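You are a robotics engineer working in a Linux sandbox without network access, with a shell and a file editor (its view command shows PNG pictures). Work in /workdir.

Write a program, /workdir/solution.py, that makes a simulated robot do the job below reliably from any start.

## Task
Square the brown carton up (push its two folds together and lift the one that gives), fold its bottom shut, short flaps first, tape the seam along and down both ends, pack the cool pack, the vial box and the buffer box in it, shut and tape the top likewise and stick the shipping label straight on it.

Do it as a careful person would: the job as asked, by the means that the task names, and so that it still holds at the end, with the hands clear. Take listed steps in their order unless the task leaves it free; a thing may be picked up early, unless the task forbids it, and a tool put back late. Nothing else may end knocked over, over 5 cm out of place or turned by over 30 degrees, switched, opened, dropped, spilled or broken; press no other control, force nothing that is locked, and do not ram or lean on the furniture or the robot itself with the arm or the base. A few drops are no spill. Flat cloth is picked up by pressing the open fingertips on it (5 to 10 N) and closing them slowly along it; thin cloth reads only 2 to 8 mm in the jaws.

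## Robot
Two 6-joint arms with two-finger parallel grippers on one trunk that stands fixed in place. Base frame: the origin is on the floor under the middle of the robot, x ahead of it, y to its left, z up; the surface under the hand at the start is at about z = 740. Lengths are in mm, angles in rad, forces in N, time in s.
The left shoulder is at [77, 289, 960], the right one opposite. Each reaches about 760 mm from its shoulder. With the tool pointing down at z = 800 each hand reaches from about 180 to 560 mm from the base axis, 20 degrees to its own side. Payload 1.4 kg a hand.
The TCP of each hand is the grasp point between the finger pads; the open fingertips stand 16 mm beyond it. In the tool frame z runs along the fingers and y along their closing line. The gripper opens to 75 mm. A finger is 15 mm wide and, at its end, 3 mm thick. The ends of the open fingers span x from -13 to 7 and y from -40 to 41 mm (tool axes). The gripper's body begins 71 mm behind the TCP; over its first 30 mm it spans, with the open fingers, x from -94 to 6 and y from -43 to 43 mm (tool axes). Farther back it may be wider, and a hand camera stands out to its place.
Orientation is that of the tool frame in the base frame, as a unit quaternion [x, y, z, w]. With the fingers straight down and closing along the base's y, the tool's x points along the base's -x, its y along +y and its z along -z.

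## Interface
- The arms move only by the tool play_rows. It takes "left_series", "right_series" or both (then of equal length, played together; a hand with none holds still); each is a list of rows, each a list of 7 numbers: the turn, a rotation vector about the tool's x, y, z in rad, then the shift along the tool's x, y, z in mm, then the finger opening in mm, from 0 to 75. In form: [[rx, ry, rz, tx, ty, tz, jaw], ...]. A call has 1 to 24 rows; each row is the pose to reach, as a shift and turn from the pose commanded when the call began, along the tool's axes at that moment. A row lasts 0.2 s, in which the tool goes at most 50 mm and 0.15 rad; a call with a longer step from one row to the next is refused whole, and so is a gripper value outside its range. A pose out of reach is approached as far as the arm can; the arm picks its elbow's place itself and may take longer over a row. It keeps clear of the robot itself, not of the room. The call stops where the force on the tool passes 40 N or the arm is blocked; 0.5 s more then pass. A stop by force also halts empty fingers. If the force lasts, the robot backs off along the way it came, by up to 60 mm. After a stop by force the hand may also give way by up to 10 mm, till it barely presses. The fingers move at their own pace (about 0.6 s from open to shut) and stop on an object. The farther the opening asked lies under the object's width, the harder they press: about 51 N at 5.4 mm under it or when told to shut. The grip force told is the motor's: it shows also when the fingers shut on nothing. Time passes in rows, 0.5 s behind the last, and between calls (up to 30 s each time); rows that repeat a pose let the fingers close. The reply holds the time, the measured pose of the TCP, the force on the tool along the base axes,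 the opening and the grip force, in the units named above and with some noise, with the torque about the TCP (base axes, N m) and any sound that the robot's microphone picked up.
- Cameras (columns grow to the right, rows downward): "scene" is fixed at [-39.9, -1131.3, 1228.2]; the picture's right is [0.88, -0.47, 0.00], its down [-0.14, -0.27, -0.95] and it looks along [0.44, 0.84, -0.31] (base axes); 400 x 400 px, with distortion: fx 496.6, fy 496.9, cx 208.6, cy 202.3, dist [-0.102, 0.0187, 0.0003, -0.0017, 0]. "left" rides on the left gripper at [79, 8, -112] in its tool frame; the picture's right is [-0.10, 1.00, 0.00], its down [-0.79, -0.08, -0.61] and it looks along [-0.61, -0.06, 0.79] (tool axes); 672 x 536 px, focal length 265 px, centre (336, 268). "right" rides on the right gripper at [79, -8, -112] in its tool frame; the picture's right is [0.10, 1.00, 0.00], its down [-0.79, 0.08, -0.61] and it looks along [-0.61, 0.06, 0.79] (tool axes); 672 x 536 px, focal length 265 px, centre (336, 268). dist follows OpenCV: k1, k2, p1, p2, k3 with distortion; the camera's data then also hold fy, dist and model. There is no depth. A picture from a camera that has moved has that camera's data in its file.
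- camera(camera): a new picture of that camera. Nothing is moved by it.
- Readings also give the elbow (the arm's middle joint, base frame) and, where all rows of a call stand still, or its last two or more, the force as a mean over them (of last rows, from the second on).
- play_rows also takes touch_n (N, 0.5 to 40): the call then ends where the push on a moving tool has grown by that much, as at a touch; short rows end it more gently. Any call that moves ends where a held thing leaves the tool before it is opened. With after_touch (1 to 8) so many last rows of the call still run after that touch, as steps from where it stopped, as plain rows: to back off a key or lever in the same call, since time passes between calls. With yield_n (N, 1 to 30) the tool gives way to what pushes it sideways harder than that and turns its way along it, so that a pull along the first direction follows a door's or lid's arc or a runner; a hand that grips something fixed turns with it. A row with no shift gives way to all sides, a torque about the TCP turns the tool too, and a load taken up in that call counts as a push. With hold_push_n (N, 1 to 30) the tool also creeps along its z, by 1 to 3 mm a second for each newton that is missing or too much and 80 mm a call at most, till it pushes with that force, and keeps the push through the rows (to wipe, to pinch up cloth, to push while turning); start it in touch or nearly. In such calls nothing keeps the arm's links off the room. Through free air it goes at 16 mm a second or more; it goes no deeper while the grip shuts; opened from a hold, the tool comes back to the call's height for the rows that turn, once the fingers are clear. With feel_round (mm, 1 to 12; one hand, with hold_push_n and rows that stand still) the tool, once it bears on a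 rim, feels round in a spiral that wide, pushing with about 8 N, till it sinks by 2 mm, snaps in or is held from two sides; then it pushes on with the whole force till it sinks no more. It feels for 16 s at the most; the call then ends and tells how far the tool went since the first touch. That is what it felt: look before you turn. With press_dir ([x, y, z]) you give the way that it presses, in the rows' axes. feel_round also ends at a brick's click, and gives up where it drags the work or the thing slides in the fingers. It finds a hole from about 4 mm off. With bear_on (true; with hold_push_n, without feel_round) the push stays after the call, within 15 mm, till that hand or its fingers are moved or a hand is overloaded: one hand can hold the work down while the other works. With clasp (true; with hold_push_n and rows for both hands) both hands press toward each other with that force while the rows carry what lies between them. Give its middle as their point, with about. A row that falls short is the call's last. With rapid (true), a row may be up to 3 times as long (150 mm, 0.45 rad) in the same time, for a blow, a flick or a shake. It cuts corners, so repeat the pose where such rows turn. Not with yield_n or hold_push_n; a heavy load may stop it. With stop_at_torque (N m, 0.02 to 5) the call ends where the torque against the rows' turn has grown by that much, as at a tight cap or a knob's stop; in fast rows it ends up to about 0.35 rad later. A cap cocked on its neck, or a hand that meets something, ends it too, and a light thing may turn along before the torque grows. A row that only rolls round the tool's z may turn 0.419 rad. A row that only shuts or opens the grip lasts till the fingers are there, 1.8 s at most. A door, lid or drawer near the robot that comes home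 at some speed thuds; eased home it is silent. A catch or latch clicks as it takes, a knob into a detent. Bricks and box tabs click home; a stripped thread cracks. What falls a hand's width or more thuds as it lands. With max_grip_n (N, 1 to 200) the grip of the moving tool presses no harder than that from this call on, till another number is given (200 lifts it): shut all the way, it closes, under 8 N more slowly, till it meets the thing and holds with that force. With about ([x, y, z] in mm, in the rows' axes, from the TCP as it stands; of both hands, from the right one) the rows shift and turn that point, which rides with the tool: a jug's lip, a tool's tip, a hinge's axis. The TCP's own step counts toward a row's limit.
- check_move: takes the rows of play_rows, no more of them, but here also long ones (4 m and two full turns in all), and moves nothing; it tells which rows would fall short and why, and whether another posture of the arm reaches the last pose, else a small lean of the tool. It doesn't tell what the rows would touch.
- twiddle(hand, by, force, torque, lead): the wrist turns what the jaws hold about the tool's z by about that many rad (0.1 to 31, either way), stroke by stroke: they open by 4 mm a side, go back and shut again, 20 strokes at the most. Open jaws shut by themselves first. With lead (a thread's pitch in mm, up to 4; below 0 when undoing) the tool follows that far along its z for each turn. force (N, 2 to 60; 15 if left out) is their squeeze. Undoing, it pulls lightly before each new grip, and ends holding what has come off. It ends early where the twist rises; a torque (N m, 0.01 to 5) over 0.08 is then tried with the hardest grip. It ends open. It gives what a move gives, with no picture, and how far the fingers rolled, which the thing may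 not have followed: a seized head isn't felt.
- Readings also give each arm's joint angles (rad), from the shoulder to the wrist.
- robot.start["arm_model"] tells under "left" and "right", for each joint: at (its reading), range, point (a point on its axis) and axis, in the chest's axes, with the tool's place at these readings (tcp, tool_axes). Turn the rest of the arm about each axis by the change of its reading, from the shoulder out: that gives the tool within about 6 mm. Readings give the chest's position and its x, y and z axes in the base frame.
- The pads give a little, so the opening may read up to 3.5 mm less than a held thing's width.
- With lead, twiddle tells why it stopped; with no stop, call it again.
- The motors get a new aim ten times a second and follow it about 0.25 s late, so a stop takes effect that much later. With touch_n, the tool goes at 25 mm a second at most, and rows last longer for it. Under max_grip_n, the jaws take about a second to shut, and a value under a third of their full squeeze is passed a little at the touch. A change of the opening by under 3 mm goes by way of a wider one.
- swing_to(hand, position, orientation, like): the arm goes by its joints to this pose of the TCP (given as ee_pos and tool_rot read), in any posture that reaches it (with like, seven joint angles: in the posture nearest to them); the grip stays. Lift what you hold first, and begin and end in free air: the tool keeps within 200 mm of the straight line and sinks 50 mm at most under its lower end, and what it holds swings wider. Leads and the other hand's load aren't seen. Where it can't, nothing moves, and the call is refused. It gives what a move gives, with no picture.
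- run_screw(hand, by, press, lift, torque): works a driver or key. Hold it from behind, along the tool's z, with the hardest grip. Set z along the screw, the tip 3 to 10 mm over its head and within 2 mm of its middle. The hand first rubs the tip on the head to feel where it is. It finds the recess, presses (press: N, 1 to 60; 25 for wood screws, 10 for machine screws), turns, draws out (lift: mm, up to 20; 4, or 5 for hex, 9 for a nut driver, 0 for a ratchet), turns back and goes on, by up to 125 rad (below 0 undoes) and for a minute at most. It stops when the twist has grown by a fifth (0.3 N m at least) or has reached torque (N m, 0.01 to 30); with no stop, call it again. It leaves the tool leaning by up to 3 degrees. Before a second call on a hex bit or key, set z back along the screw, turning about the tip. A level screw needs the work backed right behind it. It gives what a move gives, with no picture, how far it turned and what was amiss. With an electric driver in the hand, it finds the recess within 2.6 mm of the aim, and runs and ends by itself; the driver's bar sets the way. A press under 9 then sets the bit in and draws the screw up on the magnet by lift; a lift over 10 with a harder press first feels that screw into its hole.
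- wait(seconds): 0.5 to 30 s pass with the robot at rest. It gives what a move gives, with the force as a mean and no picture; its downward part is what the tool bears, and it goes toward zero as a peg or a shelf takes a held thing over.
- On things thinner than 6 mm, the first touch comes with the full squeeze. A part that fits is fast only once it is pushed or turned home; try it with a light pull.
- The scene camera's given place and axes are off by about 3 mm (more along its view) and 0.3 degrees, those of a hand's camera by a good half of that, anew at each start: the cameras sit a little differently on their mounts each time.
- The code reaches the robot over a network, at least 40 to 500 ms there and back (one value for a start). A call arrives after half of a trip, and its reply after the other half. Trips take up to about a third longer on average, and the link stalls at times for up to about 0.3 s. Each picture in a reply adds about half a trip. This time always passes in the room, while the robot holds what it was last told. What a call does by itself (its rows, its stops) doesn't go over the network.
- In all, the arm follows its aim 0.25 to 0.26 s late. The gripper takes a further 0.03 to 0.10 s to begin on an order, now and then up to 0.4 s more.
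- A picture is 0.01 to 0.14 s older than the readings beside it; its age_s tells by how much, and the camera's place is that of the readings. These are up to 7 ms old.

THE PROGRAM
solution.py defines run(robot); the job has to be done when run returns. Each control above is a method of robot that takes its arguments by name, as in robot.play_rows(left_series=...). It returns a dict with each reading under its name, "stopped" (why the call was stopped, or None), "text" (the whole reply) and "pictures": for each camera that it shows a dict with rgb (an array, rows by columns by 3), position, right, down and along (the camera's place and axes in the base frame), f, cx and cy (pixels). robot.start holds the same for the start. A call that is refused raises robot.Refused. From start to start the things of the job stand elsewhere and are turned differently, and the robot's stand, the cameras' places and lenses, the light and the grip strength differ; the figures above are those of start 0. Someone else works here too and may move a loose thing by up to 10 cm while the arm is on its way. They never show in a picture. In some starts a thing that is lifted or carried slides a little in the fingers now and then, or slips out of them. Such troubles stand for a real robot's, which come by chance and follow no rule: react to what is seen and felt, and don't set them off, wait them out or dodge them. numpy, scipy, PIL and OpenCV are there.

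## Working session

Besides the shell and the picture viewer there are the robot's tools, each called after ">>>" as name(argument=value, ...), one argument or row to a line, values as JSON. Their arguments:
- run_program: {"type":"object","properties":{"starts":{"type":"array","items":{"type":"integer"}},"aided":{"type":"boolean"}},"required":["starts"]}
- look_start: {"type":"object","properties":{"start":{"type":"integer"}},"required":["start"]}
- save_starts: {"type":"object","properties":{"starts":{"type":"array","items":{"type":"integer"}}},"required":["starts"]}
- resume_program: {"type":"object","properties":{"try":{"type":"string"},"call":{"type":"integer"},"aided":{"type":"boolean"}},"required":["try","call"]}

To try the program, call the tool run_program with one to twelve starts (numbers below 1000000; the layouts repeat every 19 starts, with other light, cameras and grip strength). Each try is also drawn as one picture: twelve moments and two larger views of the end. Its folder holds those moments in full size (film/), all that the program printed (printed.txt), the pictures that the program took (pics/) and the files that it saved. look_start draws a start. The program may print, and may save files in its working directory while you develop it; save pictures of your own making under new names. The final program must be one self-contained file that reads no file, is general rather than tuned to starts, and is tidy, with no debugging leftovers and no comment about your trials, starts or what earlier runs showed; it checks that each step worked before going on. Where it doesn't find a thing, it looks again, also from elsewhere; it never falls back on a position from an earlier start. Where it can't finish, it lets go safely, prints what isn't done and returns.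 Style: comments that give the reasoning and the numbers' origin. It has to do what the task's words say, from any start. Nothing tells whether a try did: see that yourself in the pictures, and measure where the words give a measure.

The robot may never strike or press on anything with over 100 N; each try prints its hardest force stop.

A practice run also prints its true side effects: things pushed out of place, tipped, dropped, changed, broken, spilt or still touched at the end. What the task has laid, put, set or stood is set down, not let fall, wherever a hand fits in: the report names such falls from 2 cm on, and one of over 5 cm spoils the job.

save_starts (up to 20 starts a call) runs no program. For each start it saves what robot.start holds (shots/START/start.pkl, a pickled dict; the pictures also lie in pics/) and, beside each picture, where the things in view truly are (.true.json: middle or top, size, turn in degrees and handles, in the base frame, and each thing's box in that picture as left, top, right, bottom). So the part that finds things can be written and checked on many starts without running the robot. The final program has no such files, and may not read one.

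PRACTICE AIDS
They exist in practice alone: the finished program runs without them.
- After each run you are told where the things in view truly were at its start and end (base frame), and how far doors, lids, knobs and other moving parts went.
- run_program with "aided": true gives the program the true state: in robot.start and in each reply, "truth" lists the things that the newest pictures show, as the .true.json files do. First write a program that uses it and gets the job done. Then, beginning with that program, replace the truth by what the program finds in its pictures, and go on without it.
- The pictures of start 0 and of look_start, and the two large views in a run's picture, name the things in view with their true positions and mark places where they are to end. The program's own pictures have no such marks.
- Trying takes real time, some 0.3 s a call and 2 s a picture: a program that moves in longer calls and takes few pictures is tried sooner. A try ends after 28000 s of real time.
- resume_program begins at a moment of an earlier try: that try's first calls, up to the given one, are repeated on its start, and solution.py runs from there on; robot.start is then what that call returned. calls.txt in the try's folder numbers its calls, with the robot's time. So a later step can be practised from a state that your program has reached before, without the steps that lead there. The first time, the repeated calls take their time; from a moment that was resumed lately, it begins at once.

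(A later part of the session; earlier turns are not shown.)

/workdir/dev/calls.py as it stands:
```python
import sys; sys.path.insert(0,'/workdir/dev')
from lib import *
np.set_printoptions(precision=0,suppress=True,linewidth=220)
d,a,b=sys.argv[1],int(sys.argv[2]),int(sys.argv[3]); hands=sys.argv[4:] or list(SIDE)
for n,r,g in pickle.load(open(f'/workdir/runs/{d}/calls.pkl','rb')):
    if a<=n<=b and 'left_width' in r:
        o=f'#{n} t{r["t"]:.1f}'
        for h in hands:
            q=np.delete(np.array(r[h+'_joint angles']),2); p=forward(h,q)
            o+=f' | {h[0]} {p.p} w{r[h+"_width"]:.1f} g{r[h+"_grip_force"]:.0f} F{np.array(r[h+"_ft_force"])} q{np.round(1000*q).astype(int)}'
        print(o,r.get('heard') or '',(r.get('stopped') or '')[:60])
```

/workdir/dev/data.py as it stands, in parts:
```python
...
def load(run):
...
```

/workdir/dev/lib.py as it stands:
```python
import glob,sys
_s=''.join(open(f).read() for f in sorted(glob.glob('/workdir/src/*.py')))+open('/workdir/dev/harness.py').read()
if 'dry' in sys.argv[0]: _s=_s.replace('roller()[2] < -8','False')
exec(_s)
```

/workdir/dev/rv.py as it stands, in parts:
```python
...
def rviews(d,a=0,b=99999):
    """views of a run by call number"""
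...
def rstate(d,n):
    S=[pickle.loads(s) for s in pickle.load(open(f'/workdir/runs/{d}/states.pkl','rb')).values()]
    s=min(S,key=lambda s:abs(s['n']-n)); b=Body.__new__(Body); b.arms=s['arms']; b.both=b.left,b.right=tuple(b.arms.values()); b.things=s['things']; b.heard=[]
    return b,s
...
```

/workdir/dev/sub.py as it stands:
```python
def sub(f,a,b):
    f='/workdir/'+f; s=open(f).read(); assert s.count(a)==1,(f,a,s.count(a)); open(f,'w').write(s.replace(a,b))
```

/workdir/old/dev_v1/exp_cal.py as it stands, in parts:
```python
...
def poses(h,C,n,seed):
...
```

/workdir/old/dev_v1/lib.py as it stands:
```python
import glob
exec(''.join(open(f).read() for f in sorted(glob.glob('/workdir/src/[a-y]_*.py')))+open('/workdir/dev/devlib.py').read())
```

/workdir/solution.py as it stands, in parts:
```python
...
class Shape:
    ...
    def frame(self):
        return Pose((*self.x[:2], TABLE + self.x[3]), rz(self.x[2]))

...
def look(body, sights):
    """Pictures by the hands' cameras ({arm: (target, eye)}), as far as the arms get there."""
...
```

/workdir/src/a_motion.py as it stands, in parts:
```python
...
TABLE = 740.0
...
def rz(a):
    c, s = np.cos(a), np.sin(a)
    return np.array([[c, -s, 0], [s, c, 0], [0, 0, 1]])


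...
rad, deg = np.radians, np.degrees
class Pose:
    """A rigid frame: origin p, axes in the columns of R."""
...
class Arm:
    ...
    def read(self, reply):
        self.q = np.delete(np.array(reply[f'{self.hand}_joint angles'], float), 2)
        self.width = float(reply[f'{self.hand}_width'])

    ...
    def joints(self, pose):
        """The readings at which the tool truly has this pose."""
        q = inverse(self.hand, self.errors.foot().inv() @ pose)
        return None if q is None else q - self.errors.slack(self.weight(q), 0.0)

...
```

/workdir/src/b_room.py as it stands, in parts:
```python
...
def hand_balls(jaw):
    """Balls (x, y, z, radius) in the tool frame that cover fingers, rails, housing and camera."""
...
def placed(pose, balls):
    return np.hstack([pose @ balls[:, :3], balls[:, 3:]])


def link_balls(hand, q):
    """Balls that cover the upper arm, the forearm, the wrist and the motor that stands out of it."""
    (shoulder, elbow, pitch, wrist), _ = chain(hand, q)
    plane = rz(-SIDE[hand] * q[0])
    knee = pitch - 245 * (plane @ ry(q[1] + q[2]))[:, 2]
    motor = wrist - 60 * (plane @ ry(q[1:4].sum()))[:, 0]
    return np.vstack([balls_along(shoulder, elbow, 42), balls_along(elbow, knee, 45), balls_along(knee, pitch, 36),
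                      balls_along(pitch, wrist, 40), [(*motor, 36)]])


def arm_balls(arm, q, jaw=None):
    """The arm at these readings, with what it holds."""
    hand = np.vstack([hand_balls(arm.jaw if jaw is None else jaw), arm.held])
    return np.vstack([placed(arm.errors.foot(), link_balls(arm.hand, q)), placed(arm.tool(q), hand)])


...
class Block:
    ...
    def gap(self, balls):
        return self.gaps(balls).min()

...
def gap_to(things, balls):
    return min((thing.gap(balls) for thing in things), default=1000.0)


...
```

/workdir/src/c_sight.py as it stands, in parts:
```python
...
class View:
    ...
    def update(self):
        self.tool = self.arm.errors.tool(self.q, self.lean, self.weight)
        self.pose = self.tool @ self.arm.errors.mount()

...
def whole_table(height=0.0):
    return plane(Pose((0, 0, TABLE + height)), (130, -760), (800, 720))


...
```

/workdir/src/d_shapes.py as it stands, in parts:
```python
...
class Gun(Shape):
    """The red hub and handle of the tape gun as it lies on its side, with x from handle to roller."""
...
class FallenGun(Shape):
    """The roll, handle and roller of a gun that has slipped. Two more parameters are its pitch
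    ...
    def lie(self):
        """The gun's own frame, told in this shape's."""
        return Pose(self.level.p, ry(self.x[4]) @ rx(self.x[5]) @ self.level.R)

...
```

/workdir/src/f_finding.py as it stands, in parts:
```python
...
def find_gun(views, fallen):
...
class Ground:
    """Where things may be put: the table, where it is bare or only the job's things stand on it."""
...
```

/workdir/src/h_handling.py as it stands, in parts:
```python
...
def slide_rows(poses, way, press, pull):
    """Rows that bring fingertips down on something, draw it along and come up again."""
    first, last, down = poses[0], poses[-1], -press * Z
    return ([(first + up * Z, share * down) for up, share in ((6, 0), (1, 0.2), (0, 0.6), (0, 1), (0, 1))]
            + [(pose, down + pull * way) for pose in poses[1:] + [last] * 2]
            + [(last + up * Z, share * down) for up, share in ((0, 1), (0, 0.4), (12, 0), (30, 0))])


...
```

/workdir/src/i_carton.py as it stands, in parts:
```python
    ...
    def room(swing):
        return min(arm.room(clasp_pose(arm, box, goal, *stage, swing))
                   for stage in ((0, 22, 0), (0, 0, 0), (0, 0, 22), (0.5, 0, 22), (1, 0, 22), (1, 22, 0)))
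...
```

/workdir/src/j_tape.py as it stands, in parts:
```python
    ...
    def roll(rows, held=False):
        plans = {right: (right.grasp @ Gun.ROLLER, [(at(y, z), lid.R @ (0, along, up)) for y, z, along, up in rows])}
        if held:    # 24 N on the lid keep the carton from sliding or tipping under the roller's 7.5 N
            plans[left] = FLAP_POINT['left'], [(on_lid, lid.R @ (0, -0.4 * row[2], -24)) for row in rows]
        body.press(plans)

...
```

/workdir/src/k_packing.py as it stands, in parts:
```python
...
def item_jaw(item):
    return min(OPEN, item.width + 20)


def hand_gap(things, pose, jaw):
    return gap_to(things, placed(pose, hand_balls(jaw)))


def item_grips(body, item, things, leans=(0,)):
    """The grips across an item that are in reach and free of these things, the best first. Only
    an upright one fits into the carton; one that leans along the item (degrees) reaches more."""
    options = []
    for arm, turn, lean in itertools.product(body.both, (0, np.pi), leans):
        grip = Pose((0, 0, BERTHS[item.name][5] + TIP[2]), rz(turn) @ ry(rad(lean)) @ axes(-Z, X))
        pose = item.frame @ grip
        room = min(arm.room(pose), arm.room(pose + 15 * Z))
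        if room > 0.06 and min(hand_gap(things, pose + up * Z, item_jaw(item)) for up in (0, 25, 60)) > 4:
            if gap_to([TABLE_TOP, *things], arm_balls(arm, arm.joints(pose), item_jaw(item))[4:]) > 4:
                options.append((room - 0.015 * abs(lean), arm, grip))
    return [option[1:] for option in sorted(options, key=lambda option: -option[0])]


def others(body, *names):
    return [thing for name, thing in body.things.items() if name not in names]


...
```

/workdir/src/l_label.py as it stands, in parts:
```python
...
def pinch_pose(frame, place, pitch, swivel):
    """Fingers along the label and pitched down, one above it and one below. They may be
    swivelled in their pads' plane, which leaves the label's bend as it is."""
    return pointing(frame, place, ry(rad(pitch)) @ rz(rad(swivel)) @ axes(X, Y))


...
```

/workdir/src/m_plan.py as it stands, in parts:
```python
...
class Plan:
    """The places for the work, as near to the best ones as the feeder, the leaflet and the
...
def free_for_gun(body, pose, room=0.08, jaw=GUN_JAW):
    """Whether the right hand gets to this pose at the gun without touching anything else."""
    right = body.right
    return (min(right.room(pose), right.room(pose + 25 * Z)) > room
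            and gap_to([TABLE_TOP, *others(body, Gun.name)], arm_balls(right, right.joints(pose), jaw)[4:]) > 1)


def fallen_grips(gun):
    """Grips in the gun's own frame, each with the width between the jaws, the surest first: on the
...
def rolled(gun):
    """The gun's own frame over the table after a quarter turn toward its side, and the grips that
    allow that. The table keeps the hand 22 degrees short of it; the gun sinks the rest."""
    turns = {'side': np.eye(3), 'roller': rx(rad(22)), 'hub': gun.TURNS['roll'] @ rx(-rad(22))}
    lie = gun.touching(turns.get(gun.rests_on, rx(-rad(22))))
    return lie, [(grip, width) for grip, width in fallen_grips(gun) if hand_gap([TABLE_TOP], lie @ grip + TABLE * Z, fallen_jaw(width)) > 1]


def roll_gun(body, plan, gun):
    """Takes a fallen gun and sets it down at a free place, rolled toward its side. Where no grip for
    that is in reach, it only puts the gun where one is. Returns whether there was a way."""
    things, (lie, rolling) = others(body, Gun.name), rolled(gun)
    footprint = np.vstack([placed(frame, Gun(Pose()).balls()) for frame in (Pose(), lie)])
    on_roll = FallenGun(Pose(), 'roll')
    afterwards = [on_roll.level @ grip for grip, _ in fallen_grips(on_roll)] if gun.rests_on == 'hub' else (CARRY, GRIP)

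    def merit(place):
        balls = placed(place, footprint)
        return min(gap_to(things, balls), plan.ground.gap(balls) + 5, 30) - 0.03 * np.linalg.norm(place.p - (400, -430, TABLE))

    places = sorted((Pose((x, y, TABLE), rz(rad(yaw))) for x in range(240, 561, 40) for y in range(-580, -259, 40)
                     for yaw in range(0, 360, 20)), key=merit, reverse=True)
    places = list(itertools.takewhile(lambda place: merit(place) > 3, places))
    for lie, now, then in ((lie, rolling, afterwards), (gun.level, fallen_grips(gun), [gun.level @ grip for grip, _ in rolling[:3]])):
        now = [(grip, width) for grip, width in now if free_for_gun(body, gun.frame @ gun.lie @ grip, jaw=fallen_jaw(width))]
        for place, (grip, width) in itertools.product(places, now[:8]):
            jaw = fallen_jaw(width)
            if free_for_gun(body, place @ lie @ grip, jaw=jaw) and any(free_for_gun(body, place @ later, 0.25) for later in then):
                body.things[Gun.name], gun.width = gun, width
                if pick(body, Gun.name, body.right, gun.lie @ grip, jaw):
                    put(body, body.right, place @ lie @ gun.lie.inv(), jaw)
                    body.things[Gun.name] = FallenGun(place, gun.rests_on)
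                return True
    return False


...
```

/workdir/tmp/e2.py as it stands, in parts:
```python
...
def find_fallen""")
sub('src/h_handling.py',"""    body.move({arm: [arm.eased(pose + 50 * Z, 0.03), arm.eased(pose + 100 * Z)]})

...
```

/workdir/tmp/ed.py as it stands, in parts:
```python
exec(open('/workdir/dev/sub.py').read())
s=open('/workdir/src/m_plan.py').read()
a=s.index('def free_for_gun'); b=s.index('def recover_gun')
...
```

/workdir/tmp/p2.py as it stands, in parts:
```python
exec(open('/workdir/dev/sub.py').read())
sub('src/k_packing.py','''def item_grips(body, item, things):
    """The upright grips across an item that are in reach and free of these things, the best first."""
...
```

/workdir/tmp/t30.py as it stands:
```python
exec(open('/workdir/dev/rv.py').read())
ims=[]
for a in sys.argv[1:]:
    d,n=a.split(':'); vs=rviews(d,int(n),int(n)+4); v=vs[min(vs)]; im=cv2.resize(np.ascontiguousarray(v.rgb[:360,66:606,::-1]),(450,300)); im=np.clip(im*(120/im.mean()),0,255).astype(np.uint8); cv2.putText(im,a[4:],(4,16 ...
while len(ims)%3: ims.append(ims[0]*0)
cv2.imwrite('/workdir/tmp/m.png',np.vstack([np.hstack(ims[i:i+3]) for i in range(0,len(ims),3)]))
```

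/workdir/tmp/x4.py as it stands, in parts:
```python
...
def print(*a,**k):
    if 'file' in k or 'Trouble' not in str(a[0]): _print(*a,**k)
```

```bash
cd /workdir && python3 dev/calls.py 085_start55 244 249 right;  python3 dev/calls.py 085_start72 840 845 right; python3 dev/calls.py 085_start72 539 544 right;python3 dev/calls.py 085_start72 560 565 right; grep -n "def press" -A32 src/a_motion.py; python3 tmp/t30.py 085_start55:246 085_start72:842 085_start44:640 085_start44:680
```

```text
#244 t440.3 | r [ 449. -473.  828.] w59.3 g0 F[ 0. -4. 13.] q[-595  761 1438  963 1370 1300]  
#245 t441.3 | r [ 449. -473.  827.] w59.2 g0 F[-2. -4. 14.] q[-595  761 1440  960 1368 1300]  
#247 t443.5 | r [ 447. -476.  819.] w58.9 g0 F[-10.  -4.  30.] q[-621  777 1463  923 1318 1281]  
#248 t444.8 | r [ 447. -475.  819.] w58.9 g0 F[-10.  -3.  30.] q[-621  778 1464  923 1316 1279]  
#249 t446.3 | r [ 444. -471.  843.] w59.6 g0 F[-4.  1. -3.] q[-581  757 1368 1080 1415 1307]  
#840 t1581.8 | r [ 478. -455.  826.] w59.5 g0 F[-6.  3.  8.] q[-590  977 1140 1152 1148 1117]  
#841 t1583.0 | r [ 479. -455.  826.] w59.5 g0 F[-4.  1. 11.] q[-590  979 1140 1150 1148 1119]  
#843 t1585.1 | r [ 479. -455.  821.] w59.2 g0 F[-7. -4. 23.] q[-613 1000 1157 1124 1070 1094]  
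#844 t1586.5 | r [ 479. -455.  821.] w59.2 g0 F[-8. -4. 23.] q[-613 1000 1157 1122 1068 1094]  
#845 t1588.0 | r [ 475. -460.  841.] w59.9 g0 F[-2.  1. -2.] q[-586  974 1065 1246 1206 1124]  
#539 t1047.8 | r [ 498. -326.  824.] w21.8 g0 F[-2. -1.  2.] q[ -47  740 1422  784 1580  -82]  
#540 t1048.9 | r [ 498. -325.  823.] w21.8 g0 F[-4.  0.  0.] q[ -45  742 1422  784 1580  -82]  
#541 t1050.0 | r [ 499. -326.  824.] w21.8 g0 F[-5. -0.  0.] q[ -47  745 1412  791 1580  -84]  
#542 t1051.4 | r [ 497. -327.  812.] w21.8 g0 F[0. 2. 1.] q[ -49  764 1431  761 1581  -80]  stopped in row 4 (right hand): the force on the tool passed 
#543 t1052.4 | r [ 497. -327.  812.] w21.8 g0 F[0. 0. 1.] q[ -49  764 1431  761 1581  -80]  
#544 t1053.3 | r [ 497. -327.  812.] w21.8 g0 F[-2.  1. -0.] q[ -51  764 1431  761 1580  -82]  
#560 t1083.0 | r [ 455. -280.  837.] w22.3 g0 F[-2. -0. -1.] q[  58  571 1653  728 1590   12]  
#561 t1084.2 | r [ 457. -281.  878.] w22.3 g0 F[-1.  0. -2.] q[  54  520 1560  869 1590   12]  
#562 t1086.0 | r [ 430. -308.  903.] w74.7 g0 F[6. 1. 2.] q[ -37  309 1763  801 1417 -476]  
#564 t1088.7 | r [ 427. -271.  901.] w74.7 g0 F[-4. -2. -1.] q[ 131  325 1754  805 1759  286]  
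467:    def press(self, plans):
468-        """Takes hands through poses while they exert forces. plans gives for each arm a point of
469-        its tool and a list of (pose, force), one for each row."""
470-        paths = {arm: [arm.reach(pose) for pose, _ in rows] for arm, (_, rows) in plans.items()}
471-        self.play(paths, None, {arm: [arm.effort(q, force, point) for q, (_, force) in zip(paths[arm], rows)]
472-                                for arm, (point, rows) in plans.items()})
473-
474-    def follow(self, plans, extra):
475-        """Like press, but every three rows it adds half of the level force that the lag shows
476-        to be missing, up to 4 N. `extra` keeps that force for each arm."""
477-        for first in range(0, len(next(iter(plans.values()))[1]), 3):
478-            self.press({arm: (point, [(pose, force + extra[arm]) for pose, force in rows[first:first + 3]])
479-                        for arm, (point, rows) in plans.items()})
480-            for arm, (point, _) in plans.items():
481-                torques = np.array([load_torque(arm.hand, arm.q, point, way) for way in (X, Y)])
482-                lag = (arm.meant @ point - arm.pose @ point)[:2]
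483-                force = extra[arm] + 0.5 * np.r_[np.linalg.solve(1000 * (torques / STIFFNESS) @ torques.T, lag), 0]
484-                extra[arm] = force * min(1, 4 / (np.linalg.norm(force) + 1e-9))
```

```bash
cd /workdir && lg(){ awk -v a=$2 -v b=$3 '{n=substr($1,2)+0; if(n>=a && n<=b) print}' runs/085_start$1/log.txt | sed 's/  */ /g' | grep -v "> search" | cut -c1-175; }; lg 44 606 740; sed -n 385,484p src/a_motion.py
```

```text
#606 t1151 DROP [ 363.4 -359.4 1025.2] 0
#608 t1154 FAILED dropped drop_test:3174
#608 t1154 > let_go 
#610 t1159 > recover_gun 
#614 t1163 = search [ 451.7 -301.5] 81.2° s0.97 | err [ 0.7 -3.5] 0.2°
#618 t1169 = search [ 451.3 -301.5] 81.1° s0.96 | err [ 0.3 -3.5] 0.1°
#618 t1169 > roll_gun 
#618 t1169 > pick tape gun right [-64. -18. 29.]@0 60.0
#620 t1173 = refind tape gun (from 620) side [ 451.1 -300.2] 81.1° s0.73 | true {'centre': [451.0, -298.0, 769.0], 'yaw': 81.0, 'tilt': 0}
#625 t1178 confirm tape gun s0.89 [-0.1 -0.2] s0.89 [-0.1 -0.2] || true {'centre': [451.0, -
#628 t1183 = pick False
#628 t1183 = roll_gun True
#632 t1191 = search [ 451.3 -301.5] 81.2° s0.97 | err [ 0.3 -3.5] 0.2°
#636 t1196 = search [ 451.2 -301.5] 81.1° s0.97 | err [ 0.2 -3.5] 0.1°
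#636 t1196 > roll_gun 
#636 t1196 > pick tape gun right [-64. -18. 29.]@0 60.0
#638 t1201 = refind tape gun (from 638) side [ 450.9 -300.1] 81.1° s0.74 | true {'centre': [451.0, -298.0, 769.0], 'yaw': 81.0, 'tilt': 0}
#643 t1206 confirm tape gun s0.89 [-0.1 -0.3] s0.90 [-0.1 -0.3] || true {'centre': [451.0, -
#647 t1211 FAILED a hand does not get to its place settle:465 < _set:3113 < pick:1656 < roll_gun:2760 < recover_gun:2782 < drop_test:3168
#647 t1211 > let_go 
#651 t1220 > recover_gun 
#655 t1225 = search [ 451.1 -301.6] 81.1° s0.96 | err [ 0.1 -3.6] 0.1°
#659 t1231 = search [ 451.3 -301.4] 81.1° s0.97 | err [ 0.3 -3.4] 0.1°
#659 t1231 > roll_gun 
#659 t1231 > pick tape gun right [-64. -18. 29.]@0 60.0
#661 t1236 = refind tape gun (from 661) side [ 451. -300.2] 81.1° s0.73 | true {'centre': [451.0, -298.0, 769.0], 'yaw': 81.0, 'tilt': 0}
#666 t1240 confirm tape gun s0.86 [0.1 0.1] s0.87 [0.1 0.1] || true {'centre': [451.0, -
#669 t1245 = pick False
#669 t1245 = roll_gun True
#673 t1253 = search [ 451.1 -301.4] 81.1° s0.96 | err [ 0.1 -3.4] 0.1°
#677 t1259 = search [ 451.1 -301.4] 81.1° s0.97 | err [ 0.1 -3.4] 0.1°
#677 t1259 > roll_gun 
#677 t1259 > pick tape gun right [-64. -18. 29.]@0 60.0
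#679 t1264 = refind tape gun (from 679) side [ 450.9 -300. ] 81.1° s0.75 | true {'centre': [451.0, -298.0, 769.0], 'yaw': 81.0, 'tilt': 0}
#684 t1268 confirm tape gun s0.90 [ 0.1 -0.4] s0.90 [ 0.1 -0.4] || true {'centre': [451.0, -
#688 t1274 FAILED a hand does not get to its place settle:465 < _set:3113 < pick:1656 < roll_gun:2760 < recover_gun:2782 < drop_test:3168
#688 t1274 > let_go 
#692 t1283 > recover_gun 
#696 t1287 = search [ 451.3 -301.8] 81.1° s0.97 | err [ 0.3 -3.8] 0.1°
#700 t1294 = search [ 451. -301.4] 81.1° s0.96 | err [ 0. -3.4] 0.1°
#700 t1294 > roll_gun 
#700 t1294 > pick tape gun right [-64. -18. 29.]@0 60.0
#702 t1298 = refind tape gun (from 702) side [ 451.2 -300.3] 81.1° s0.75 | true {'centre': [451.0, -298.0, 769.0], 'yaw': 81.0, 'tilt': 0}
#705 t1301 confirm tape gun s0.88 [-0.3 0.2] s0.88 [-0.3 0.2] || true {'centre': [451.0, -
#708 t1306 = pick False
#708 t1306 = roll_gun True
#712 t1314 = search [ 451.3 -301.4] 81.1° s0.96 | err [ 0.3 -3.4] 0.1°
#716 t1319 = search [ 451.1 -301.3] 81.1° s0.96 | err [ 0.1 -3.3] 0.1°
#716 t1319 > roll_gun 
#716 t1319 > pick tape gun right [-64. -18. 29.]@0 60.0
#718 t1324 = refind tape gun (from 718) side [ 451.3 -300.2] 81.1° s0.74 | true {'centre': [451.0, -298.0, 769.0], 'yaw': 81.0, 'tilt': 0}
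#723 t1329 confirm tape gun s0.86 [-0.5 -1.2] s0.86 [-0.5 -1.2] || true {'centre': [451.0, -
#726 t1334 = pick False
#726 t1334 = roll_gun True
#730 t1342 = search [ 451.2 -301.3] 81.1° s0.96 | err [ 0.2 -3.3] 0.1°
#734 t1347 = search [ 451.2 -301.3] 81.1° s0.96 | err [ 0.2 -3.3] 0.1°
#734 t1347 > roll_gun 
#734 t1347 > pick tape gun right [-64. -18. 29.]@0 60.0
#736 t1352 = refind tape gun (from 736) side [ 450.9 -299.9] 81.1° s0.75 | true {'centre': [451.0, -298.0, 769.0], 'yaw': 81.0, 'tilt': 0}
#739 t1355 confirm tape gun s0.90 [ 0.1 -0.7] s0.90 [ 0.1 -0.7] || true {'centre': [451.0, -
            at = np.linspace(0, len(values) - 1, count) if len(values) > 1 else np.zeros(count)
            low = np.floor(at).astype(int)
            part = (at - low).reshape((-1,) + (1,) * (dims - 1))
            return values[low] * (1 - part) + values[np.minimum(low + 1, len(values) - 1)] * part

        plans = {}
        for arm, rows in paths.items():
            lean, last, plan = arm.lean, arm.goal, [np.r_[arm.aim, arm.goal, arm.lean, arm.push, arm.jaw]]
            for goal, push, jaw in zip(per_row(rows, 2), per_row((pushes or {}).get(arm, arm.push), 2),
                                       per_row((jaws or {}).get(arm, arm.jaw), 1)):
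                lean = np.clip(lean + (goal - last) / 0.002, -1, 1)
                aim = goal + arm.friction * lean + arm.trim + push - arm.burden(goal) / STIFFNESS
                plan.append(np.r_[np.clip(aim, Q_LOW + 0.002, Q_HIGH - 0.002), goal, lean, push, jaw])
                last = goal
            plans[arm] = np.array(plan)

        # Split any row that would pass the limits of 50 mm and 0.15 rad.
        steps = {arm: [] for arm in plans}
        for i in range(count):
            gaps = [forward(arm.hand, plan[i, :6]).gap(forward(arm.hand, plan[i + 1, :6]))
                    for arm, plan in plans.items()]
            n = int(np.max(np.array(gaps) / (46, 0.138))) + 1
            for arm, plan in plans.items():
                part = np.linspace(plan[i], plan[i + 1], n + 1)[1:]
                part[:, 24] = plan[i + 1, 24]
                steps[arm] += list(part)

        # Near the stretched elbow the hand takes half a second longer to come to rest.
        if any(row[2] < 0.8 for rows in steps.values() for row in rows[-4:]):
            steps = {arm: rows + rows[-1:] * 3 for arm, rows in steps.items()}

        total = len(next(iter(steps.values())))
        for part in np.array_split(np.arange(total), -(-total // 24)):
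            series = {}
            for arm in plans:
                start = forward(arm.hand, arm.aim).inv()
                rows = [(start @ forward(arm.hand, steps[arm][i][:6]), steps[arm][i][24]) for i in part]
                series[arm.hand + '_series'] = [[*map(float, rotvec(pose.R)), *map(float, pose.p), float(jaw)]
                                                for pose, jaw in rows]
            reply = self.take(self.robot.play_rows(**series, **options))
            for arm in plans:
                last = steps[arm][part[-1]]
                arm.aim, arm.goal, arm.lean, arm.push = last[:24].reshape(4, 6).copy()
                arm.jaw = last[24]
            # A row that falls short by a hair or by a slight turn alone does no harm.
            why = reply['stopped'] or any(float(mm) > 2 or float(turn) > 0.1 for mm, turn in re.findall(
                r'short by ([\d.]+) mm and ([\d.]+) rad', reply['text'])) and 'out of reach'
            if why:
                self.anchor(*self.both)
                raise Failed(f'the move was stopped: {why}')

    def move(self, ways, step=30.0, jaws=None):
        """Takes hands straight through poses ({arm: poses}), pressing on nothing."""
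        self.play({arm: arm.line(poses, step) for arm, poses in ways.items()}, jaws, {arm: np.zeros(6) for arm in ways})

    def fingers(self, arm, jaw, rows=3, **options):
        self.play({arm: [arm.goal] * rows}, {arm: jaw}, **options)

    def wait(self, seconds):
        self.take(self.robot.wait(seconds=seconds))

    def settle(self, *arms, within=1.2, tries=3):
        """In free air: take up what friction and load have left of the way to the goal."""
        for _ in range(tries):
            off = [arm for arm in arms if max(arm.pose.gap(arm.meant) / vec(within, within / 120)) > 1]
            if not off:
                return
            turned = {}
            for arm in off:
                miss = (arm.goal - arm.q) * (np.abs(arm.goal - arm.q) > 0.0015)
                turned[arm] = miss * arm.lean < -0.001
                arm.lean = np.where(miss, np.sign(miss), arm.lean)
                # No more than friction and weight can explain, in case the hand is not free after all.
                arm.trim = np.clip(arm.trim + miss, -0.04, 0.04)
            self.play({arm: [arm.goal] * 2 for arm in off})
            for arm in off:     # a joint that has turned back is now off by twice the error in its friction
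                friction = np.clip(arm.friction + 0.4 * turned[arm] * (arm.goal - arm.q) * arm.lean, FRICTION / 4, 2 * FRICTION)
                arm.trim, arm.friction = arm.trim + (arm.friction - friction) * arm.lean, friction
        if any(arm.pose.gap(arm.meant)[0] > 12 for arm in arms):
            self.anchor(*arms)
            raise Failed('a hand does not get to its place')

    def press(self, plans):
        """Takes hands through poses while they exert forces. plans gives for each arm a point of
        its tool and a list of (pose, force), one for each row."""
        paths = {arm: [arm.reach(pose) for pose, _ in rows] for arm, (_, rows) in plans.items()}
        self.play(paths, None, {arm: [arm.effort(q, force, point) for q, (_, force) in zip(paths[arm], rows)]
                                for arm, (point, rows) in plans.items()})

    def follow(self, plans, extra):
        """Like press, but every three rows it adds half of the level force that the lag shows
        to be missing, up to 4 N. `extra` keeps that force for each arm."""
        for first in range(0, len(next(iter(plans.values()))[1]), 3):
            self.press({arm: (point, [(pose, force + extra[arm]) for pose, force in rows[first:first + 3]])
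                        for arm, (point, rows) in plans.items()})
            for arm, (point, _) in plans.items():
                torques = np.array([load_torque(arm.hand, arm.q, point, way) for way in (X, Y)])
                lag = (arm.meant @ point - arm.pose @ point)[:2]
                force = extra[arm] + 0.5 * np.r_[np.linalg.solve(1000 * (torques / STIFFNESS) @ torques.T, lag), 0]
                extra[arm] = force * min(1, 4 / (np.linalg.norm(force) + 1e-9))
```

```bash
cd /workdir && grep -n "slide(" src/*.py; python3 - <<'E'
exec(open('dev/sub.py').read())
sub('src/h_handling.py','''    first, last, down = poses[0], poses[-1], -press * Z
    return ([(first + up * Z, share * down) for up, share in ((6, 0), (1, 0.2), (0, 0.6), (0, 1), (0, 1))]
''','''    first, last, down = poses[0], poses[-1], -press * Z
    landing = [(6, 0), (1, 0.8)] + [(0, min(force, press)) for force in np.arange(2.4, press + 3, 1.6)]      # any faster, they knock
    return ([(first + up * Z, -force * Z) for up, force in landing]
''')
sub('src/b_room.py','''def link_balls(hand, q):''','''def lowered(balls):
    """Balls all along the last 60 mm of their way down, so close that not even the label fits between them."""
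    return np.vstack([balls + (0, 0, up, 0) for up in range(0, 61, 6)])


def link_balls(hand, q):''')
sub('src/k_packing.py','''        if room > 0.06 and min(hand_gap(things, pose + up * Z, item_jaw(item)) for up in (0, 25, 60)) > 4:
''','''        if room > 0.06 and gap_to(things, lowered(placed(pose, hand_balls(item_jaw(item))))) > 4:
''')
sub('src/m_plan.py','''arm_balls(right, right.joints(pose), jaw)[4:]) > 1)''','''lowered(arm_balls(right, right.joints(pose), jaw)[4:])) > 1)''')
E
cat > tmp/t43.py <<'E'
exec(open('/workdir/dev/rv.py').read())
d,n=sys.argv[1].split(':'); vs=list(rviews(d,int(n)-3,int(n)).values()); gun=find_gun(vs,True)
body,s=rstate(d,int(n)); plan=Plan.__new__(Plan); vars(plan).update(s['plan']); plan.ground=Ground.__new__(Ground); plan.ground.grid=whole_table()
room,plan.zone=pickle.load(open(f'/workdir/runs/{d}/plan.pkl','rb')); plan.ground.room=room.astype(np.float32)
body.things[Gun.name]=gun; body.right.thing=None; body.right.held=np.zeros((0,4))
things, (lie, rolling) = others(body, Gun.name), rolled(gun)
footprint = np.vstack([placed(frame, Gun(Pose()).balls()) for frame in (Pose(), lie)])
on_roll = FallenGun(Pose(), 'roll')
afterwards = [on_roll.level @ grip for grip, _ in fallen_grips(on_roll)]
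def merit(place):
    balls = placed(place, footprint)
    return min(gap_to(things, balls), plan.ground.gap(balls) + 5, 30) - 0.03 * np.linalg.norm(place.p - (400, -430, TABLE))
places = sorted((Pose((x, y, TABLE), rz(rad(yaw))) for x in range(240, 561, 40) for y in range(-580, -259, 40) for yaw in range(0, 360, 20)), key=merit, reverse=True)
places = list(itertools.takewhile(lambda place: merit(place) > 3, places)); print(len(places),len(rolling))
for grip,w in rolling:
    if free_for_gun(body, gun.frame @ gun.lie @ grip):
        P=[p for p in places if free_for_gun(body,p@lie@grip)]
        print(grip.p,grip.R[:,2].round(1),grip.R[:,0].round(1),len(P),sum(any(free_for_gun(body,p@l,0.25) for l in afterwards) for p in P[:10]), sum(any(free_for_gun(body,p@l,0.12) for l in afterwards) for p in P[:10]))
E
python3 tmp/t43.py 085_start63:549; python3 tmp/t33.py 085_start55:239 085_start72:835 085_start44:618
```

```text
src/h_handling.py:71:def slide(body, name, ways, press, pull, jaw):
src/i_carton.py:18:    slide(body, 'carton', ways, 5, 2.5, 0)
src/k_packing.py:72:    slide(body, name, {arm: poses}, 2 + 2 * thing.weight, 0.8 + 1.2 * thing.weight, HAUL_JAW)
231 59
[-64. -18.  29.] [ 0. -0.  1.] [1. 0. 0.] 0 0 0
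[-64. -18.  29.] [ 0.2 -0.   1. ] [ 1.   0.  -0.2] 0 0 0
[-64. -18.  29.] [ 0.4 -0.   0.9] [ 0.9  0.  -0.4] 0 0 0
[-64. -18.  29.] [-0.2 -0.   1. ] [ 1.  -0.   0.2] 0 0 0
[-84. -18.  29.] [ 0. -0.  1.] [1. 0. 0.] 0 0 0
[-84. -18.  29.] [ 0.2 -0.   1. ] [ 1.   0.  -0.2] 0 0 0
[-84. -18.  29.] [ 0.4 -0.   0.9] [ 0.9  0.  -0.4] 0 0 0
[-84. -18.  29.] [-0.2 -0.   1. ] [ 1.  -0.   0.2] 0 0 0
[-84. -18.  29.] [-0.4 -0.   0.9] [ 0.9 -0.   0.4] 0 0 0
[-102.  -18.   29.] [ 0. -0.  1.] [1. 0. 0.] 0 0 0
[-102.  -18.   29.] [ 0.2 -0.   1. ] [ 1.   0.  -0.2] 0 0 0
[-102.  -18.   29.] [-0.2 -0.   1. ] [ 1.  -0.   0.2] 0 0 0
[-102.  -18.   29.] [-0.4 -0.   0.9] [ 0.9 -0.   0.4] 0 0 0
[-64. -18.  29.] [0.  0.3 0.9] [1. 0. 0.] 37 10 10
[-64. -18.  29.] [ 0.  -0.3  0.9] [1. 0. 0.] 0 0 0
[-84. -18.  29.] [0.  0.3 0.9] [1. 0. 0.] 0 0 0
[-84. -18.  29.] [ 0.  -0.3  0.9] [1. 0. 0.] 0 0 0
[-102.  -18.   29.] [0.  0.3 0.9] [1. 0. 0.] 0 0 0
[-102.  -18.   29.] [ 0.  -0.3  0.9] [1. 0. 0.] 0 0 0
085_start55:239 ('Gun', array([ 459., -386.,  740.]), np.float64(71.0))
  held None None
  free [np.False_, np.False_]
  roll False 1.1s
  shift False
  haul [-29.    7.8   0. ] 0.2s feeder [ 534. -460.  740.] 2.0 [('carton', 139), ('label', 10), ('leaflet', 2), ('buffer box', 492), ('cool pack', 111), ('tape gun', -5), ('vial box', 489)]
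085_start72:835 ('Gun', array([ 483., -394.,  740.]), np.float64(75.0))
  held None None
  free [np.False_, np.False_]
  pick [ 478. -480.  769.] z axis [ 0.  0. -1.] room 0.67 grip in gun [-84. -18.  29.]
  put [ 400. -420.  740.] 80.0
  roll True 1.0s
  shift False
  haul None 13.9s feeder [ 566. -421.  740.] 2.0 [('carton', 188), ('label', -8), ('leaflet', -4), ('vial box', 437), ('cool pack', 502), ('buffer box', 323), ('tape gun', -5)]
085_start44:618 ('Gun', array([ 451., -301.,  740.]), np.float64(81.0))
  held None None
  free [np.False_, np.False_]
  roll False 1.3s
  shift False
  haul [-15.  26.   0.] 0.2s feeder [ 536. -438.  740.] -11.0 [('carton', 78), ('label', 33), ('cool pack', 379), ('leaflet', -16), ('buffer box', 343), ('vial box', 342), ('tape gun', -5)]
```

```bash
cd /workdir && python3 - <<'E'
exec(open('dev/sub.py').read())
sub('src/m_plan.py','itertools.product(places, now[:8])','itertools.product(places, now)')
E
python3 tmp/t33.py 085_start63:549 085_start63:525 083_start72:298 082_start44:289; grep -h "= search hub\|= search roll\|= search both" runs/085_start*/log.txt | awk '{print $5}' | sort | uniq -c; grep "= search hub" runs/085_start*/log.txt runs/084_start*/log.txt | grep -v start63 | cut -c1-100 | awk 'NR%2==0'
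```

```text
085_start63:549 ('hub', array([ 403., -422.,  740.]), np.float64(99.0))
  held None None
  pick [ 395. -488.  769.] z axis [ 0.3  0.1 -0.9] room 1.02 grip in gun [-64. -18.  29.]
  put [ 403. -534.  783.] -120.0
  roll True 1.1s
  shift False
085_start63:525 ('hub', array([ 376., -377.,  740.]), np.float64(119.0))
  held None None
  pick [ 391. -442.  769.] z axis [ 0.3  0.2 -0.9] room 0.86 grip in gun [-64. -18.  29.]
  put [ 403. -534.  783.] -120.0
  roll True 1.2s
  shift False
083_start72:298 ('hub', array([ 273., -293.,  740.]), np.float64(90.0))
  held <sol.FallenGun object at 0x7fb598fc5f40> None
  pick [ 255. -357.  769.] z axis [ 0.   0.2 -1. ] room 0.08 grip in gun [-64. -18.  29.]
  put [ 443. -414.  783.] -120.0
  roll True 1.3s
  shift False
082_start44:289 ('hub', array([ 375., -527.,  740.]), np.float64(70.0))
  held <sol.FallenGun object at 0x7fb598fc5b50> None
  pick [ 337. -582.  769.] z axis [ 0.3 -0.1 -0.9] room 0.91 grip in gun [-64. -18.  29.]
  put [ 414. -378.  783.] -80.0
  roll True 1.1s
  shift False
     52 hub
     37 roll
      1 roller
runs/085_start67/log.txt:#586 t1161    = search hub [ 315.2 -345.7] 133.9° s0.41 | true {'centre': [
runs/085_start67/log.txt:#614 t1218    = search hub [ 398.9 -417.7] 78.2° s0.47 | true {'centre': [4
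runs/085_start67/log.txt:#638 t1269    = search hub [ 444.4 -393.6] 43.5° s0.53 | true {'centre': [4
runs/085_start70/log.txt:#497 t916    = search hub [ 319.4 -396.3] 107.5° s0.36 | true {'centre': [3
runs/085_start70/log.txt:#522 t966    = search hub [ 399.2 -418.3] 78.3° s0.43 | true {'centre': [40
runs/085_start70/log.txt:#672 t1220    = search hub [ 387.4 -421.8] 87.1° s0.41 | true {'centre': [3
runs/085_start70/log.txt:#700 t1274    = search hub [ 398.7 -416.4] 78.4° s0.43 | true {'centre': [3
runs/085_start70/log.txt:#923 t1663    = search hub [ 366.1 -390.6] 74.7° s0.46 | true {'centre': [3
runs/085_start73/log.txt:#580 t1278    = search hub [ 341.  -478.2] 115.9° s0.40 | true {'centre': [
runs/085_start73/log.txt:#607 t1342    = search hub [ 399.9 -420.4] 78.1° s0.46 | true {'centre': [4
runs/085_start73/log.txt:#728 t1595    = search hub [ 311.3 -527.7] 87.3° s0.43 | true {'centre': [3
runs/085_start73/log.txt:#756 t1662    = search hub [ 399.2 -420.2] 78.6° s0.47 | true {'centre': [4
runs/084_start69/log.txt:#584 t1197    = search hub [ 364.9 -467. ] 135.5° s0.42 | true {'centre': [
runs/084_start69/log.txt:#612 t1255    = search hub [ 534.5 -497. ] -45.3° s0.44 | true {'centre': [
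runs/084_start7/log.txt:#627 t1208    = search hub [ 344.8 -544.2] 153.1° s0.52 | true {'centre': [3
runs/084_start7/log.txt:#658 t1276    = search hub [ 362.1 -556.1] 153.3° s0.58 | true {'centre': [3
runs/084_start7/log.txt:#687 t1332    = search hub [ 306.6 -458.4] 138.4° s0.41 | true {'centre': [3
runs/084_start7/log.txt:#1069 t2038    = search hub [ 357.1 -360. ] 108.5° s0.44 | true {'centre': [
runs/084_start73/log.txt:#467 t1034    = search hub [ 344.9 -333.5] 113.0° s0.57 | true {'centre': [
```

```bash
cd /workdir && lg(){ awk -v a=$2 -v b=$3 '{n=substr($1,2)+0; if(n>=a && n<=b) print}' runs/085_start$1/log.txt | sed 's/  */ /g' | grep -v "> search\|confirm\|roll_gun" | cut -c1-150; }; lg 70 520 580; python3 dev/calls.py 085_start70 528 538 right | cut -c1-60; echo; grep -h "DROP" -A6 runs/085_start54/log.txt | cut -c1-200; grep -c "> clasp" runs/085_start*/log.txt; grep -h "= measure \(lying shut\|upright\)" runs/085_start*/log.txt | sed 's/  */ /g' | cut -c1-75
```

```text
#522 t966 = search hub [ 399.2 -418.3] 78.3° s0.43 | true {'centre': [400.0, -421.0, 767.0], 'yaw': 80.0, 'tilt': 176}
#522 t966 > pick tape gun right [-64. 18. 29.]@-180 60.0
#524 t978 = refind tape gun (from 524) hub [ 398.4 -420.3] 79.8° s0.68 | true {'centre': [400.0, -421.0, 767.0], 'yaw': 80.0, 'tilt': 176}
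#535 t991 = pick True
#535 t991 > put right [ 491. -480. 783.]@-60 60.0
#547 t1014 = search roll [ 445.9 -519.9] -69.4° s0.71 | true {'centre': [472.0, -510.0, 789.0], 'yaw': -69.0, 'tilt': 90}
#551 t1023 = search roll [ 445.4 -519.3] -69.3° s0.70 | true {'centre': [472.0, -510.0, 789.0], 'yaw': -69.0, 'tilt': 90}
#551 t1023 > pick tape gun right [29. 27. 94.]@180 75.0
#553 t1031 = refind tape gun (from 553) roll [ 446.6 -522.9] -68.9° s0.67 | true {'centre': [472.0, -510.0, 789.0], 'yaw': -69.0, 'tilt': 90}
#564 t1044 = pick True
#564 t1044 > put right [ 438. -395. 743.]@-60 75.0
#576 t1065 = search [ 319.3 -455.8] -76.3° s1.00 | err [0.3 1.2] 0.7°
#580 t1071 = search [ 319.6 -455.9] -76.2° s0.98 | err [0.6 1.1] 0.8°
#580 t1071 > pick tape gun right [-76. -18. 28.]@180 60.0
#528 t981.8 | r [ 367. -487.  821.] w59.7 g0 F[-2.  0.  1.] 
#530 t983.7 | r [ 376. -494.  780.] w59.7 g0 F[-1.  0.  5.] 
#531 t984.8 | r [ 378. -494.  777.] w59.7 g1 F[ 0. -0.  7.] 
#532 t985.8 | r [ 359. -486.  766.] w59.7 g0 F[-0.  0.  4.] 
#533 t987.8 | r [ 357. -484.  764.] w21.6 g56 F[-0. -1.  3.]
#534 t989.3 | r [ 358. -484.  789.] w21.6 g56 F[-0. -1. -7.]
#535 t990.7 | r [ 362. -485.  836.] w21.6 g56 F[ 4. -3. -6.]
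#536 t994.8 | r [ 430. -478.  834.] w21.6 g56 F[ 2. -0. -5.]
#537 t998.4 | r [ 435. -432.  864.] w21.6 g56 F[ 0. -1. -0.]
#538 t999.6 | r [ 434. -435.  819.] w21.6 g56 F[-0.  2. -2.]

#456 t950  DROP [ 390.9 -261.9 1079.6] 1
#457 t952  heard thud
#458 t954  heard thud
#458 t954  FAILED dropped drop_test:3174
#458 t954  > let_go 
#460 t959  > recover_gun  
#460 t959    > search  tape gun [ 424.7 -275.4  740. ] 
runs/085_start44/log.txt:3
runs/085_start54/log.txt:3
runs/085_start55/log.txt:0
runs/085_start63/log.txt:3
runs/085_start67/log.txt:3
runs/085_start70/log.txt:3
runs/085_start72/log.txt:3
runs/085_start73/log.txt:3
```

```bash
cd /workdir && cat src/*.py > solution.py && python3 -m py_compile solution.py && python3 dev/unused.py; python3 -m pyflakes solution.py 2>&1 | head; grep -n -i "#.*\(trial\|start [0-9]\|starts\|tried\|earlier\|practice\|truth\|debug\|todo\| runs\)" solution.py; grep -n "print(\|open(\|import \|truth" solution.py; awk 'length>140' solution.py | wc -l; sed -n 1,60p solution.py
```

```text
unused local gun_grips {'things'}
unused local survey {'again', 'plan'}
unused local turn_over {'again'}
unused local label_carton {'again'}
unused def run
undefined set()
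longest 151 lines 3015
python3.13: No module named pyflakes
1335:        # The vial box is found by its stripe, which runs along one edge.
1:import copy
2:import functools
3:import itertools
4:import re
6:import cv2
7:import numpy as np
8:from scipy import linalg, ndimage, sparse
9:from scipy.spatial.distance import cdist
10:from scipy.spatial.transform import Rotation
2990:            print('Trouble:', why)
3000:            print('Trouble in getting clear:', why)
3015:    print('Not done: ' + '; '.join(left_over) if left_over else 'The carton is packed, taped and labelled.')
4
import copy
import functools
import itertools
import re

import cv2
import numpy as np
from scipy import linalg, ndimage, sparse
from scipy.spatial.distance import cdist
from scipy.spatial.transform import Rotation

# ------------------------------------------------------------------ geometry

TABLE = 740.0
X, Y, Z = np.eye(3)
SIDE = {'left': 1.0, 'right': -1.0}
OTHER = {'left': 'right', 'right': 'left'}


class Failed(Exception):
    """A step did not work and cannot be mended where it stands."""


def vec(*values):
    return np.array(values, float)


def unit(v):
    v = np.asarray(v, float)
    return v / (np.sqrt((v * v).sum(axis=-1, keepdims=True)) + 1e-12)


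def cross(a, b):
    """Like np.cross, but quicker on few vectors."""
    a, b = np.asarray(a, float).T, np.asarray(b, float).T
    return np.array([a[1] * b[2] - a[2] * b[1], a[2] * b[0] - a[0] * b[2], a[0] * b[1] - a[1] * b[0]]).T


def rx(a):
    c, s = np.cos(a), np.sin(a)
    return np.array([[1, 0, 0], [0, c, -s], [0, s, c]])


def ry(a):
    c, s = np.cos(a), np.sin(a)
    return np.array([[c, 0, s], [0, 1, 0], [-s, 0, c]])


def rz(a):
    c, s = np.cos(a), np.sin(a)
    return np.array([[c, -s, 0], [s, c, 0], [0, 0, 1]])


def rot(v):
    return cv2.Rodrigues(np.asarray(v, float))[0]


def rotvec(R):
    return Rotation.from_matrix(R).as_rotvec()
```

```bash
cd /workdir && awk 'length>140 {print FILENAME": "$0}' src/*.py; grep -h -o "  # .*\|^# [^-].*" src/*.py | cut -c1-150 | sed 's/^ *//' | head -120
```

```text
src/j_tape.py:     roll([(wall + y, z, along, 1) for y, z, along in ((0, -12, 3), (-3, -9, 0), (-5, 0, 0), (-5, 10, 0), (-4, 19, 0), (-2, 21, 0))], held=True)
src/l_label.py:         poses = [pinch_pose(frame, place, 35, swivel) for place in (55 * back + 12 * Z, 33 * back, (-12, 0, 3), (0, 0, 0), (30, 0, 83), (-20, 0, 140))]
src/l_label.py:                              for along, across in ((35, 0), (35, 24), (35, -24), (0, -24), (0, 24), (-15, 0), (-35, 0), (-35, 24), (-35, -24))
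src/m_plan.py:         return min(gap, 25) + 60 * min(room, 0.3) - 0.02 * np.linalg.norm(frame @ Gun.HUB - (420, -410, TABLE)) - 5 * abs(frame.yaw - rad(70))
# the middle of the fingers' ends in the tool frame
# Link lengths and joint ranges are those of robot.start["arm_model"] with all joints turned
# back to zero. Its third joint is fixed and left out here.
# of the link beyond each joint
# Where a hand camera sits in its tool frame (the task's figures, to one more digit).
# Each joint comes to rest about this far (rad) short of its aim, from friction.
# The joints' stiffness (N m / rad), from the force readings against the lag behind the aim.
# The force readings themselves are too rough, so forces are made by aiming beyond the contact.
# joints of the commanded pose
# joints that the arm is meant to have
# -1..1: the side on which each joint's friction is taken up
# whether the commanded pose is unknown
# extra aim that took up the last of the way to this place
# extra aim with which the tool presses
# the bare table's colour in this hand's camera
# whether the label hangs from the fingers
# what stands on the table, by name
# the sounds since the list was last cleared
# too near the robot's own parts: try again before the next move
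# Split any row that would pass the limits of 50 mm and 0.15 rad.
# Near the stretched elbow the hand takes half a second longer to come to rest.
# A row that falls short by a hair or by a slight turn alone does no harm.
# No more than friction and weight can explain, in case the hand is not free after all.
# a joint that has turned back is now off by twice the error in its friction
# the signed distance from a corner, given those from its two faces
# The robot's body and the arms' feet, as far out as check_move refuses to go.
# Till the table has been surveyed: things up to 90 mm high anywhere, and a leaflet that leans
# back by 28 degrees from a line 520 mm ahead.
# Colours as r = log(red / green), b = log(blue / green) and v = log(green), less those of the
# bare table in the same camera, which takes out the light's cast. Cardboard is at r, b =
# (0.18, -0.22), tape (0.38, -0.65), the gun's red (1.0, 0), the cool pack (-0.55, 0.52), the
# buffer box (0.08, -0.6), the vial box's stripe (0.3, 0.65), white and grey (-0.03, 0.08).
# to spare memory
# With the upper arm leaning far back, the elbow would meet the robot's own body.
# the share of its outline that has to be found
# the bounds, and the parameters for which they were worked out
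# the share of its outline that the last fit found in the pictures
# The carton: 220 x 150 x 101 mm inside, of 3.5 mm board. Its long flaps hinge 50.7 mm from the
# middle plane and its short ones 47 mm, so that they lie under the long ones; all are 76 mm long.
# a, b: y and middle height of its two ends
# Length, width and height as they lie at first; the colour of the outline and the one to search for.
# The cool pack's cap stands out of one of its ends by 9 mm.
# N, from the arm's sag under it; and where that acts
# over that point, but clear of the boss in the hub's middle
# its side plate may hide half of it
# It rests on its side, on its roll or roller together with the handle's end, on both of those, or on its hub.
# The readings come from the motors, and the hands truly stand some degrees off them. The errors
# of both arms are fitted so that the rays to matching spots of any two pictures meet, and, once
# things of known size have been found on the table, so that their outlines fit too.
# OpenCV's doubled first octave shifts its spots by a quarter pixel.
# Neighbouring spots and outline points share their errors, so each counts for less than one.
# Pictures cannot tell a shift or turn of everything along the table. The hands are
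# within some millimetres of their readings on the whole, which settles that.
# Things that touch it may spoil the patch, so lay its known size over that at all angles.
# The slits between the upper flaps lie 35 mm off the middle, toward the left fold.
# The vial box is found by its stripe, which runs along one edge.
# Tape on the carton has the roll's colour, but nothing else has the handle's.
# It is 420 mm wide and 300 mm long up its slope, and its foot stands out by 10 mm.
# Whatever else stands there shows edges from all sides, even if it has the table's colour.
# the same, told from its other end
# The fingers have centred the thing between them.
# the table takes the weight over before the fingers open
# any faster, they knock
# Squaring is told for the carton's frame F and the angle (degrees) of its end walls to the
# table. One hand is a stop at the lower fold; the other raises the opposite fold toward it.
# `side` is the stop's side.
# a point on the fingers' slanted back edges
# the walls go no farther than 135 degrees, and spring back from there to about 90
# The span shrinks by 4 to 8 mm while the carton is flat, and by 10 to 14 mm once it gives.
# A first bend that stays, so that the fingers' back edges get hold of the fold.
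# From here on the wall leans over the stop, so that has to go.
# Where the end walls are clasped, from their middles, so that the hands' roots stay off the table.
# N: an open tube is soon squeezed out of square. With its bottom taped it is stiff, but one end is
# the heavier, and a light squeeze would let it swing round between the fingertips.
# The points of the fingers that bear on the long flaps' edges, and on the short flaps.
# Grips on the gun's handle. The wrist reaches the one for taping only once the gun lies turned
# to the left, so the other one carries it to such a station and home again.
# the roller's middle while it touches the right end wall
# low, in case it slips, but over the feeder
# 24 N on the lid keep the carton from sliding or tipping under the roller's 7.5 N
# The tape sticks from about 5 N on. Under 7.5 N the wrist gives so far that a call ending there counts as blocked.
# The roller cannot climb over the edge under pressure, so it goes round that in the air, against
# the tape's pull of about 1 N. It lands well on the long flaps, which end 6 mm short of the wall.
# Lifting the gun and taking it back draws the tape over the blade.
# For each item, in the order of packing: its place across and along the carton and the height of
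# its underside; the degrees by which the wrist leans toward the robot and outward, so that the
# hand's roots pass the flaps; and the fingertips' height over the item's underside. The cool
# pack and the vial box go side by side, and the buffer box on the vial box.
# N: ample for these weights, and it does not crush a card box
# The camera is to stand out to the arm's own side, over the short flap.
# it has caught on its neighbour's edge: slide it off that
# it has turned and wedged itself between the fingers
# how far the fingertips reach onto the label's free end, which stands out by 23 mm
# the middle of the near long flap, so that the label lies flat beside the seam
# from its first touch on, the label belongs to the lid
# Where the carton's middle is in each stance. Both arms reach all their poses best at these
# places, and still do with them shifted by up to 20 mm.
# of the gun
# the names of items, for each time that this was done
# Between two items there has to be room for a finger as well.
# The nearer the grip is to the roll, the less the gun's weight twists it.
# On their way to the handle, the fingers pass the side plate's plane at an opening of 50 mm.
# the second time with the cameras aimed right at it
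# A small skew goes when the carton is clasped and its flaps are shut; a greater one is bent out.
# first to where the wrists can make the turn
```

```bash
cd /workdir && python3 - <<'E'
exec(open('dev/sub.py').read())
sub('src/a_motion.py','''import copy
''','''"""Squares a flat carton up, shuts and tapes its bottom, packs it, shuts and tapes its top and labels it.

The arms are soft and their readings are off, so the program first calibrates them from the hand
cameras' pictures. It keeps a model of each thing, fits that to new pictures before and after each
step, and makes contact forces by aiming beyond the contact. A step that fails is tried again
from a fresh look. The steps themselves are at the end of the file. Units are mm, rad and N.
"""
import copy
''')
sub('src/j_tape.py','''    roll([(wall + y, z, along, 1) for y, z, along in ((0, -12, 3), (-3, -9, 0), (-5, 0, 0), (-5, 10, 0), (-4, 19, 0), (-2, 21, 0))], held=True)''','''    roll([(wall + y, z, along, 1)
          for y, z, along in ((0, -12, 3), (-3, -9, 0), (-5, 0, 0), (-5, 10, 0), (-4, 19, 0), (-2, 21, 0))], held=True)''')
sub('src/l_label.py','''        poses = [pinch_pose(frame, place, 35, swivel) for place in (55''','''        poses = [pinch_pose(frame, place, 35, swivel)
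                 for place in (55''')
sub('src/m_plan.py','''        return min(gap, 25) + 60 * min(room, 0.3) - 0.02 * np.linalg.norm(frame @ Gun.HUB - (420, -410, TABLE)) - 5 * abs(frame.yaw - rad(70))''','''        return (min(gap, 25) + 60 * min(room, 0.3)
                - 0.02 * np.linalg.norm(frame @ Gun.HUB - (420, -410, TABLE)) - 5 * abs(frame.yaw - rad(70)))''')
sub('src/h_handling.py','''    landing = [(6, 0), (1, 0.8)] + [(0, min(force, press)) for force in np.arange(2.4, press + 3, 1.6)]      # any faster, they knock
''','''    # The hand trails its aim, so the force grows by only 1.6 N a row, for a soft landing.
    landing = [(6, 0), (1, 0.8)] + [(0, min(force, press)) for force in np.arange(2.4, press + 3, 1.6)]
''')
E
cat src/*.py > solution.py && python3 -m py_compile solution.py && python3 dev/unused.py && cp solution.py bak/solution_086.py && cp -r src bak/src_086
```

```text
unused local gun_grips {'things'}
unused local survey {'again', 'plan'}
unused local turn_over {'again'}
unused local label_carton {'again'}
unused def run
undefined set()
longest 142 lines 3026
```

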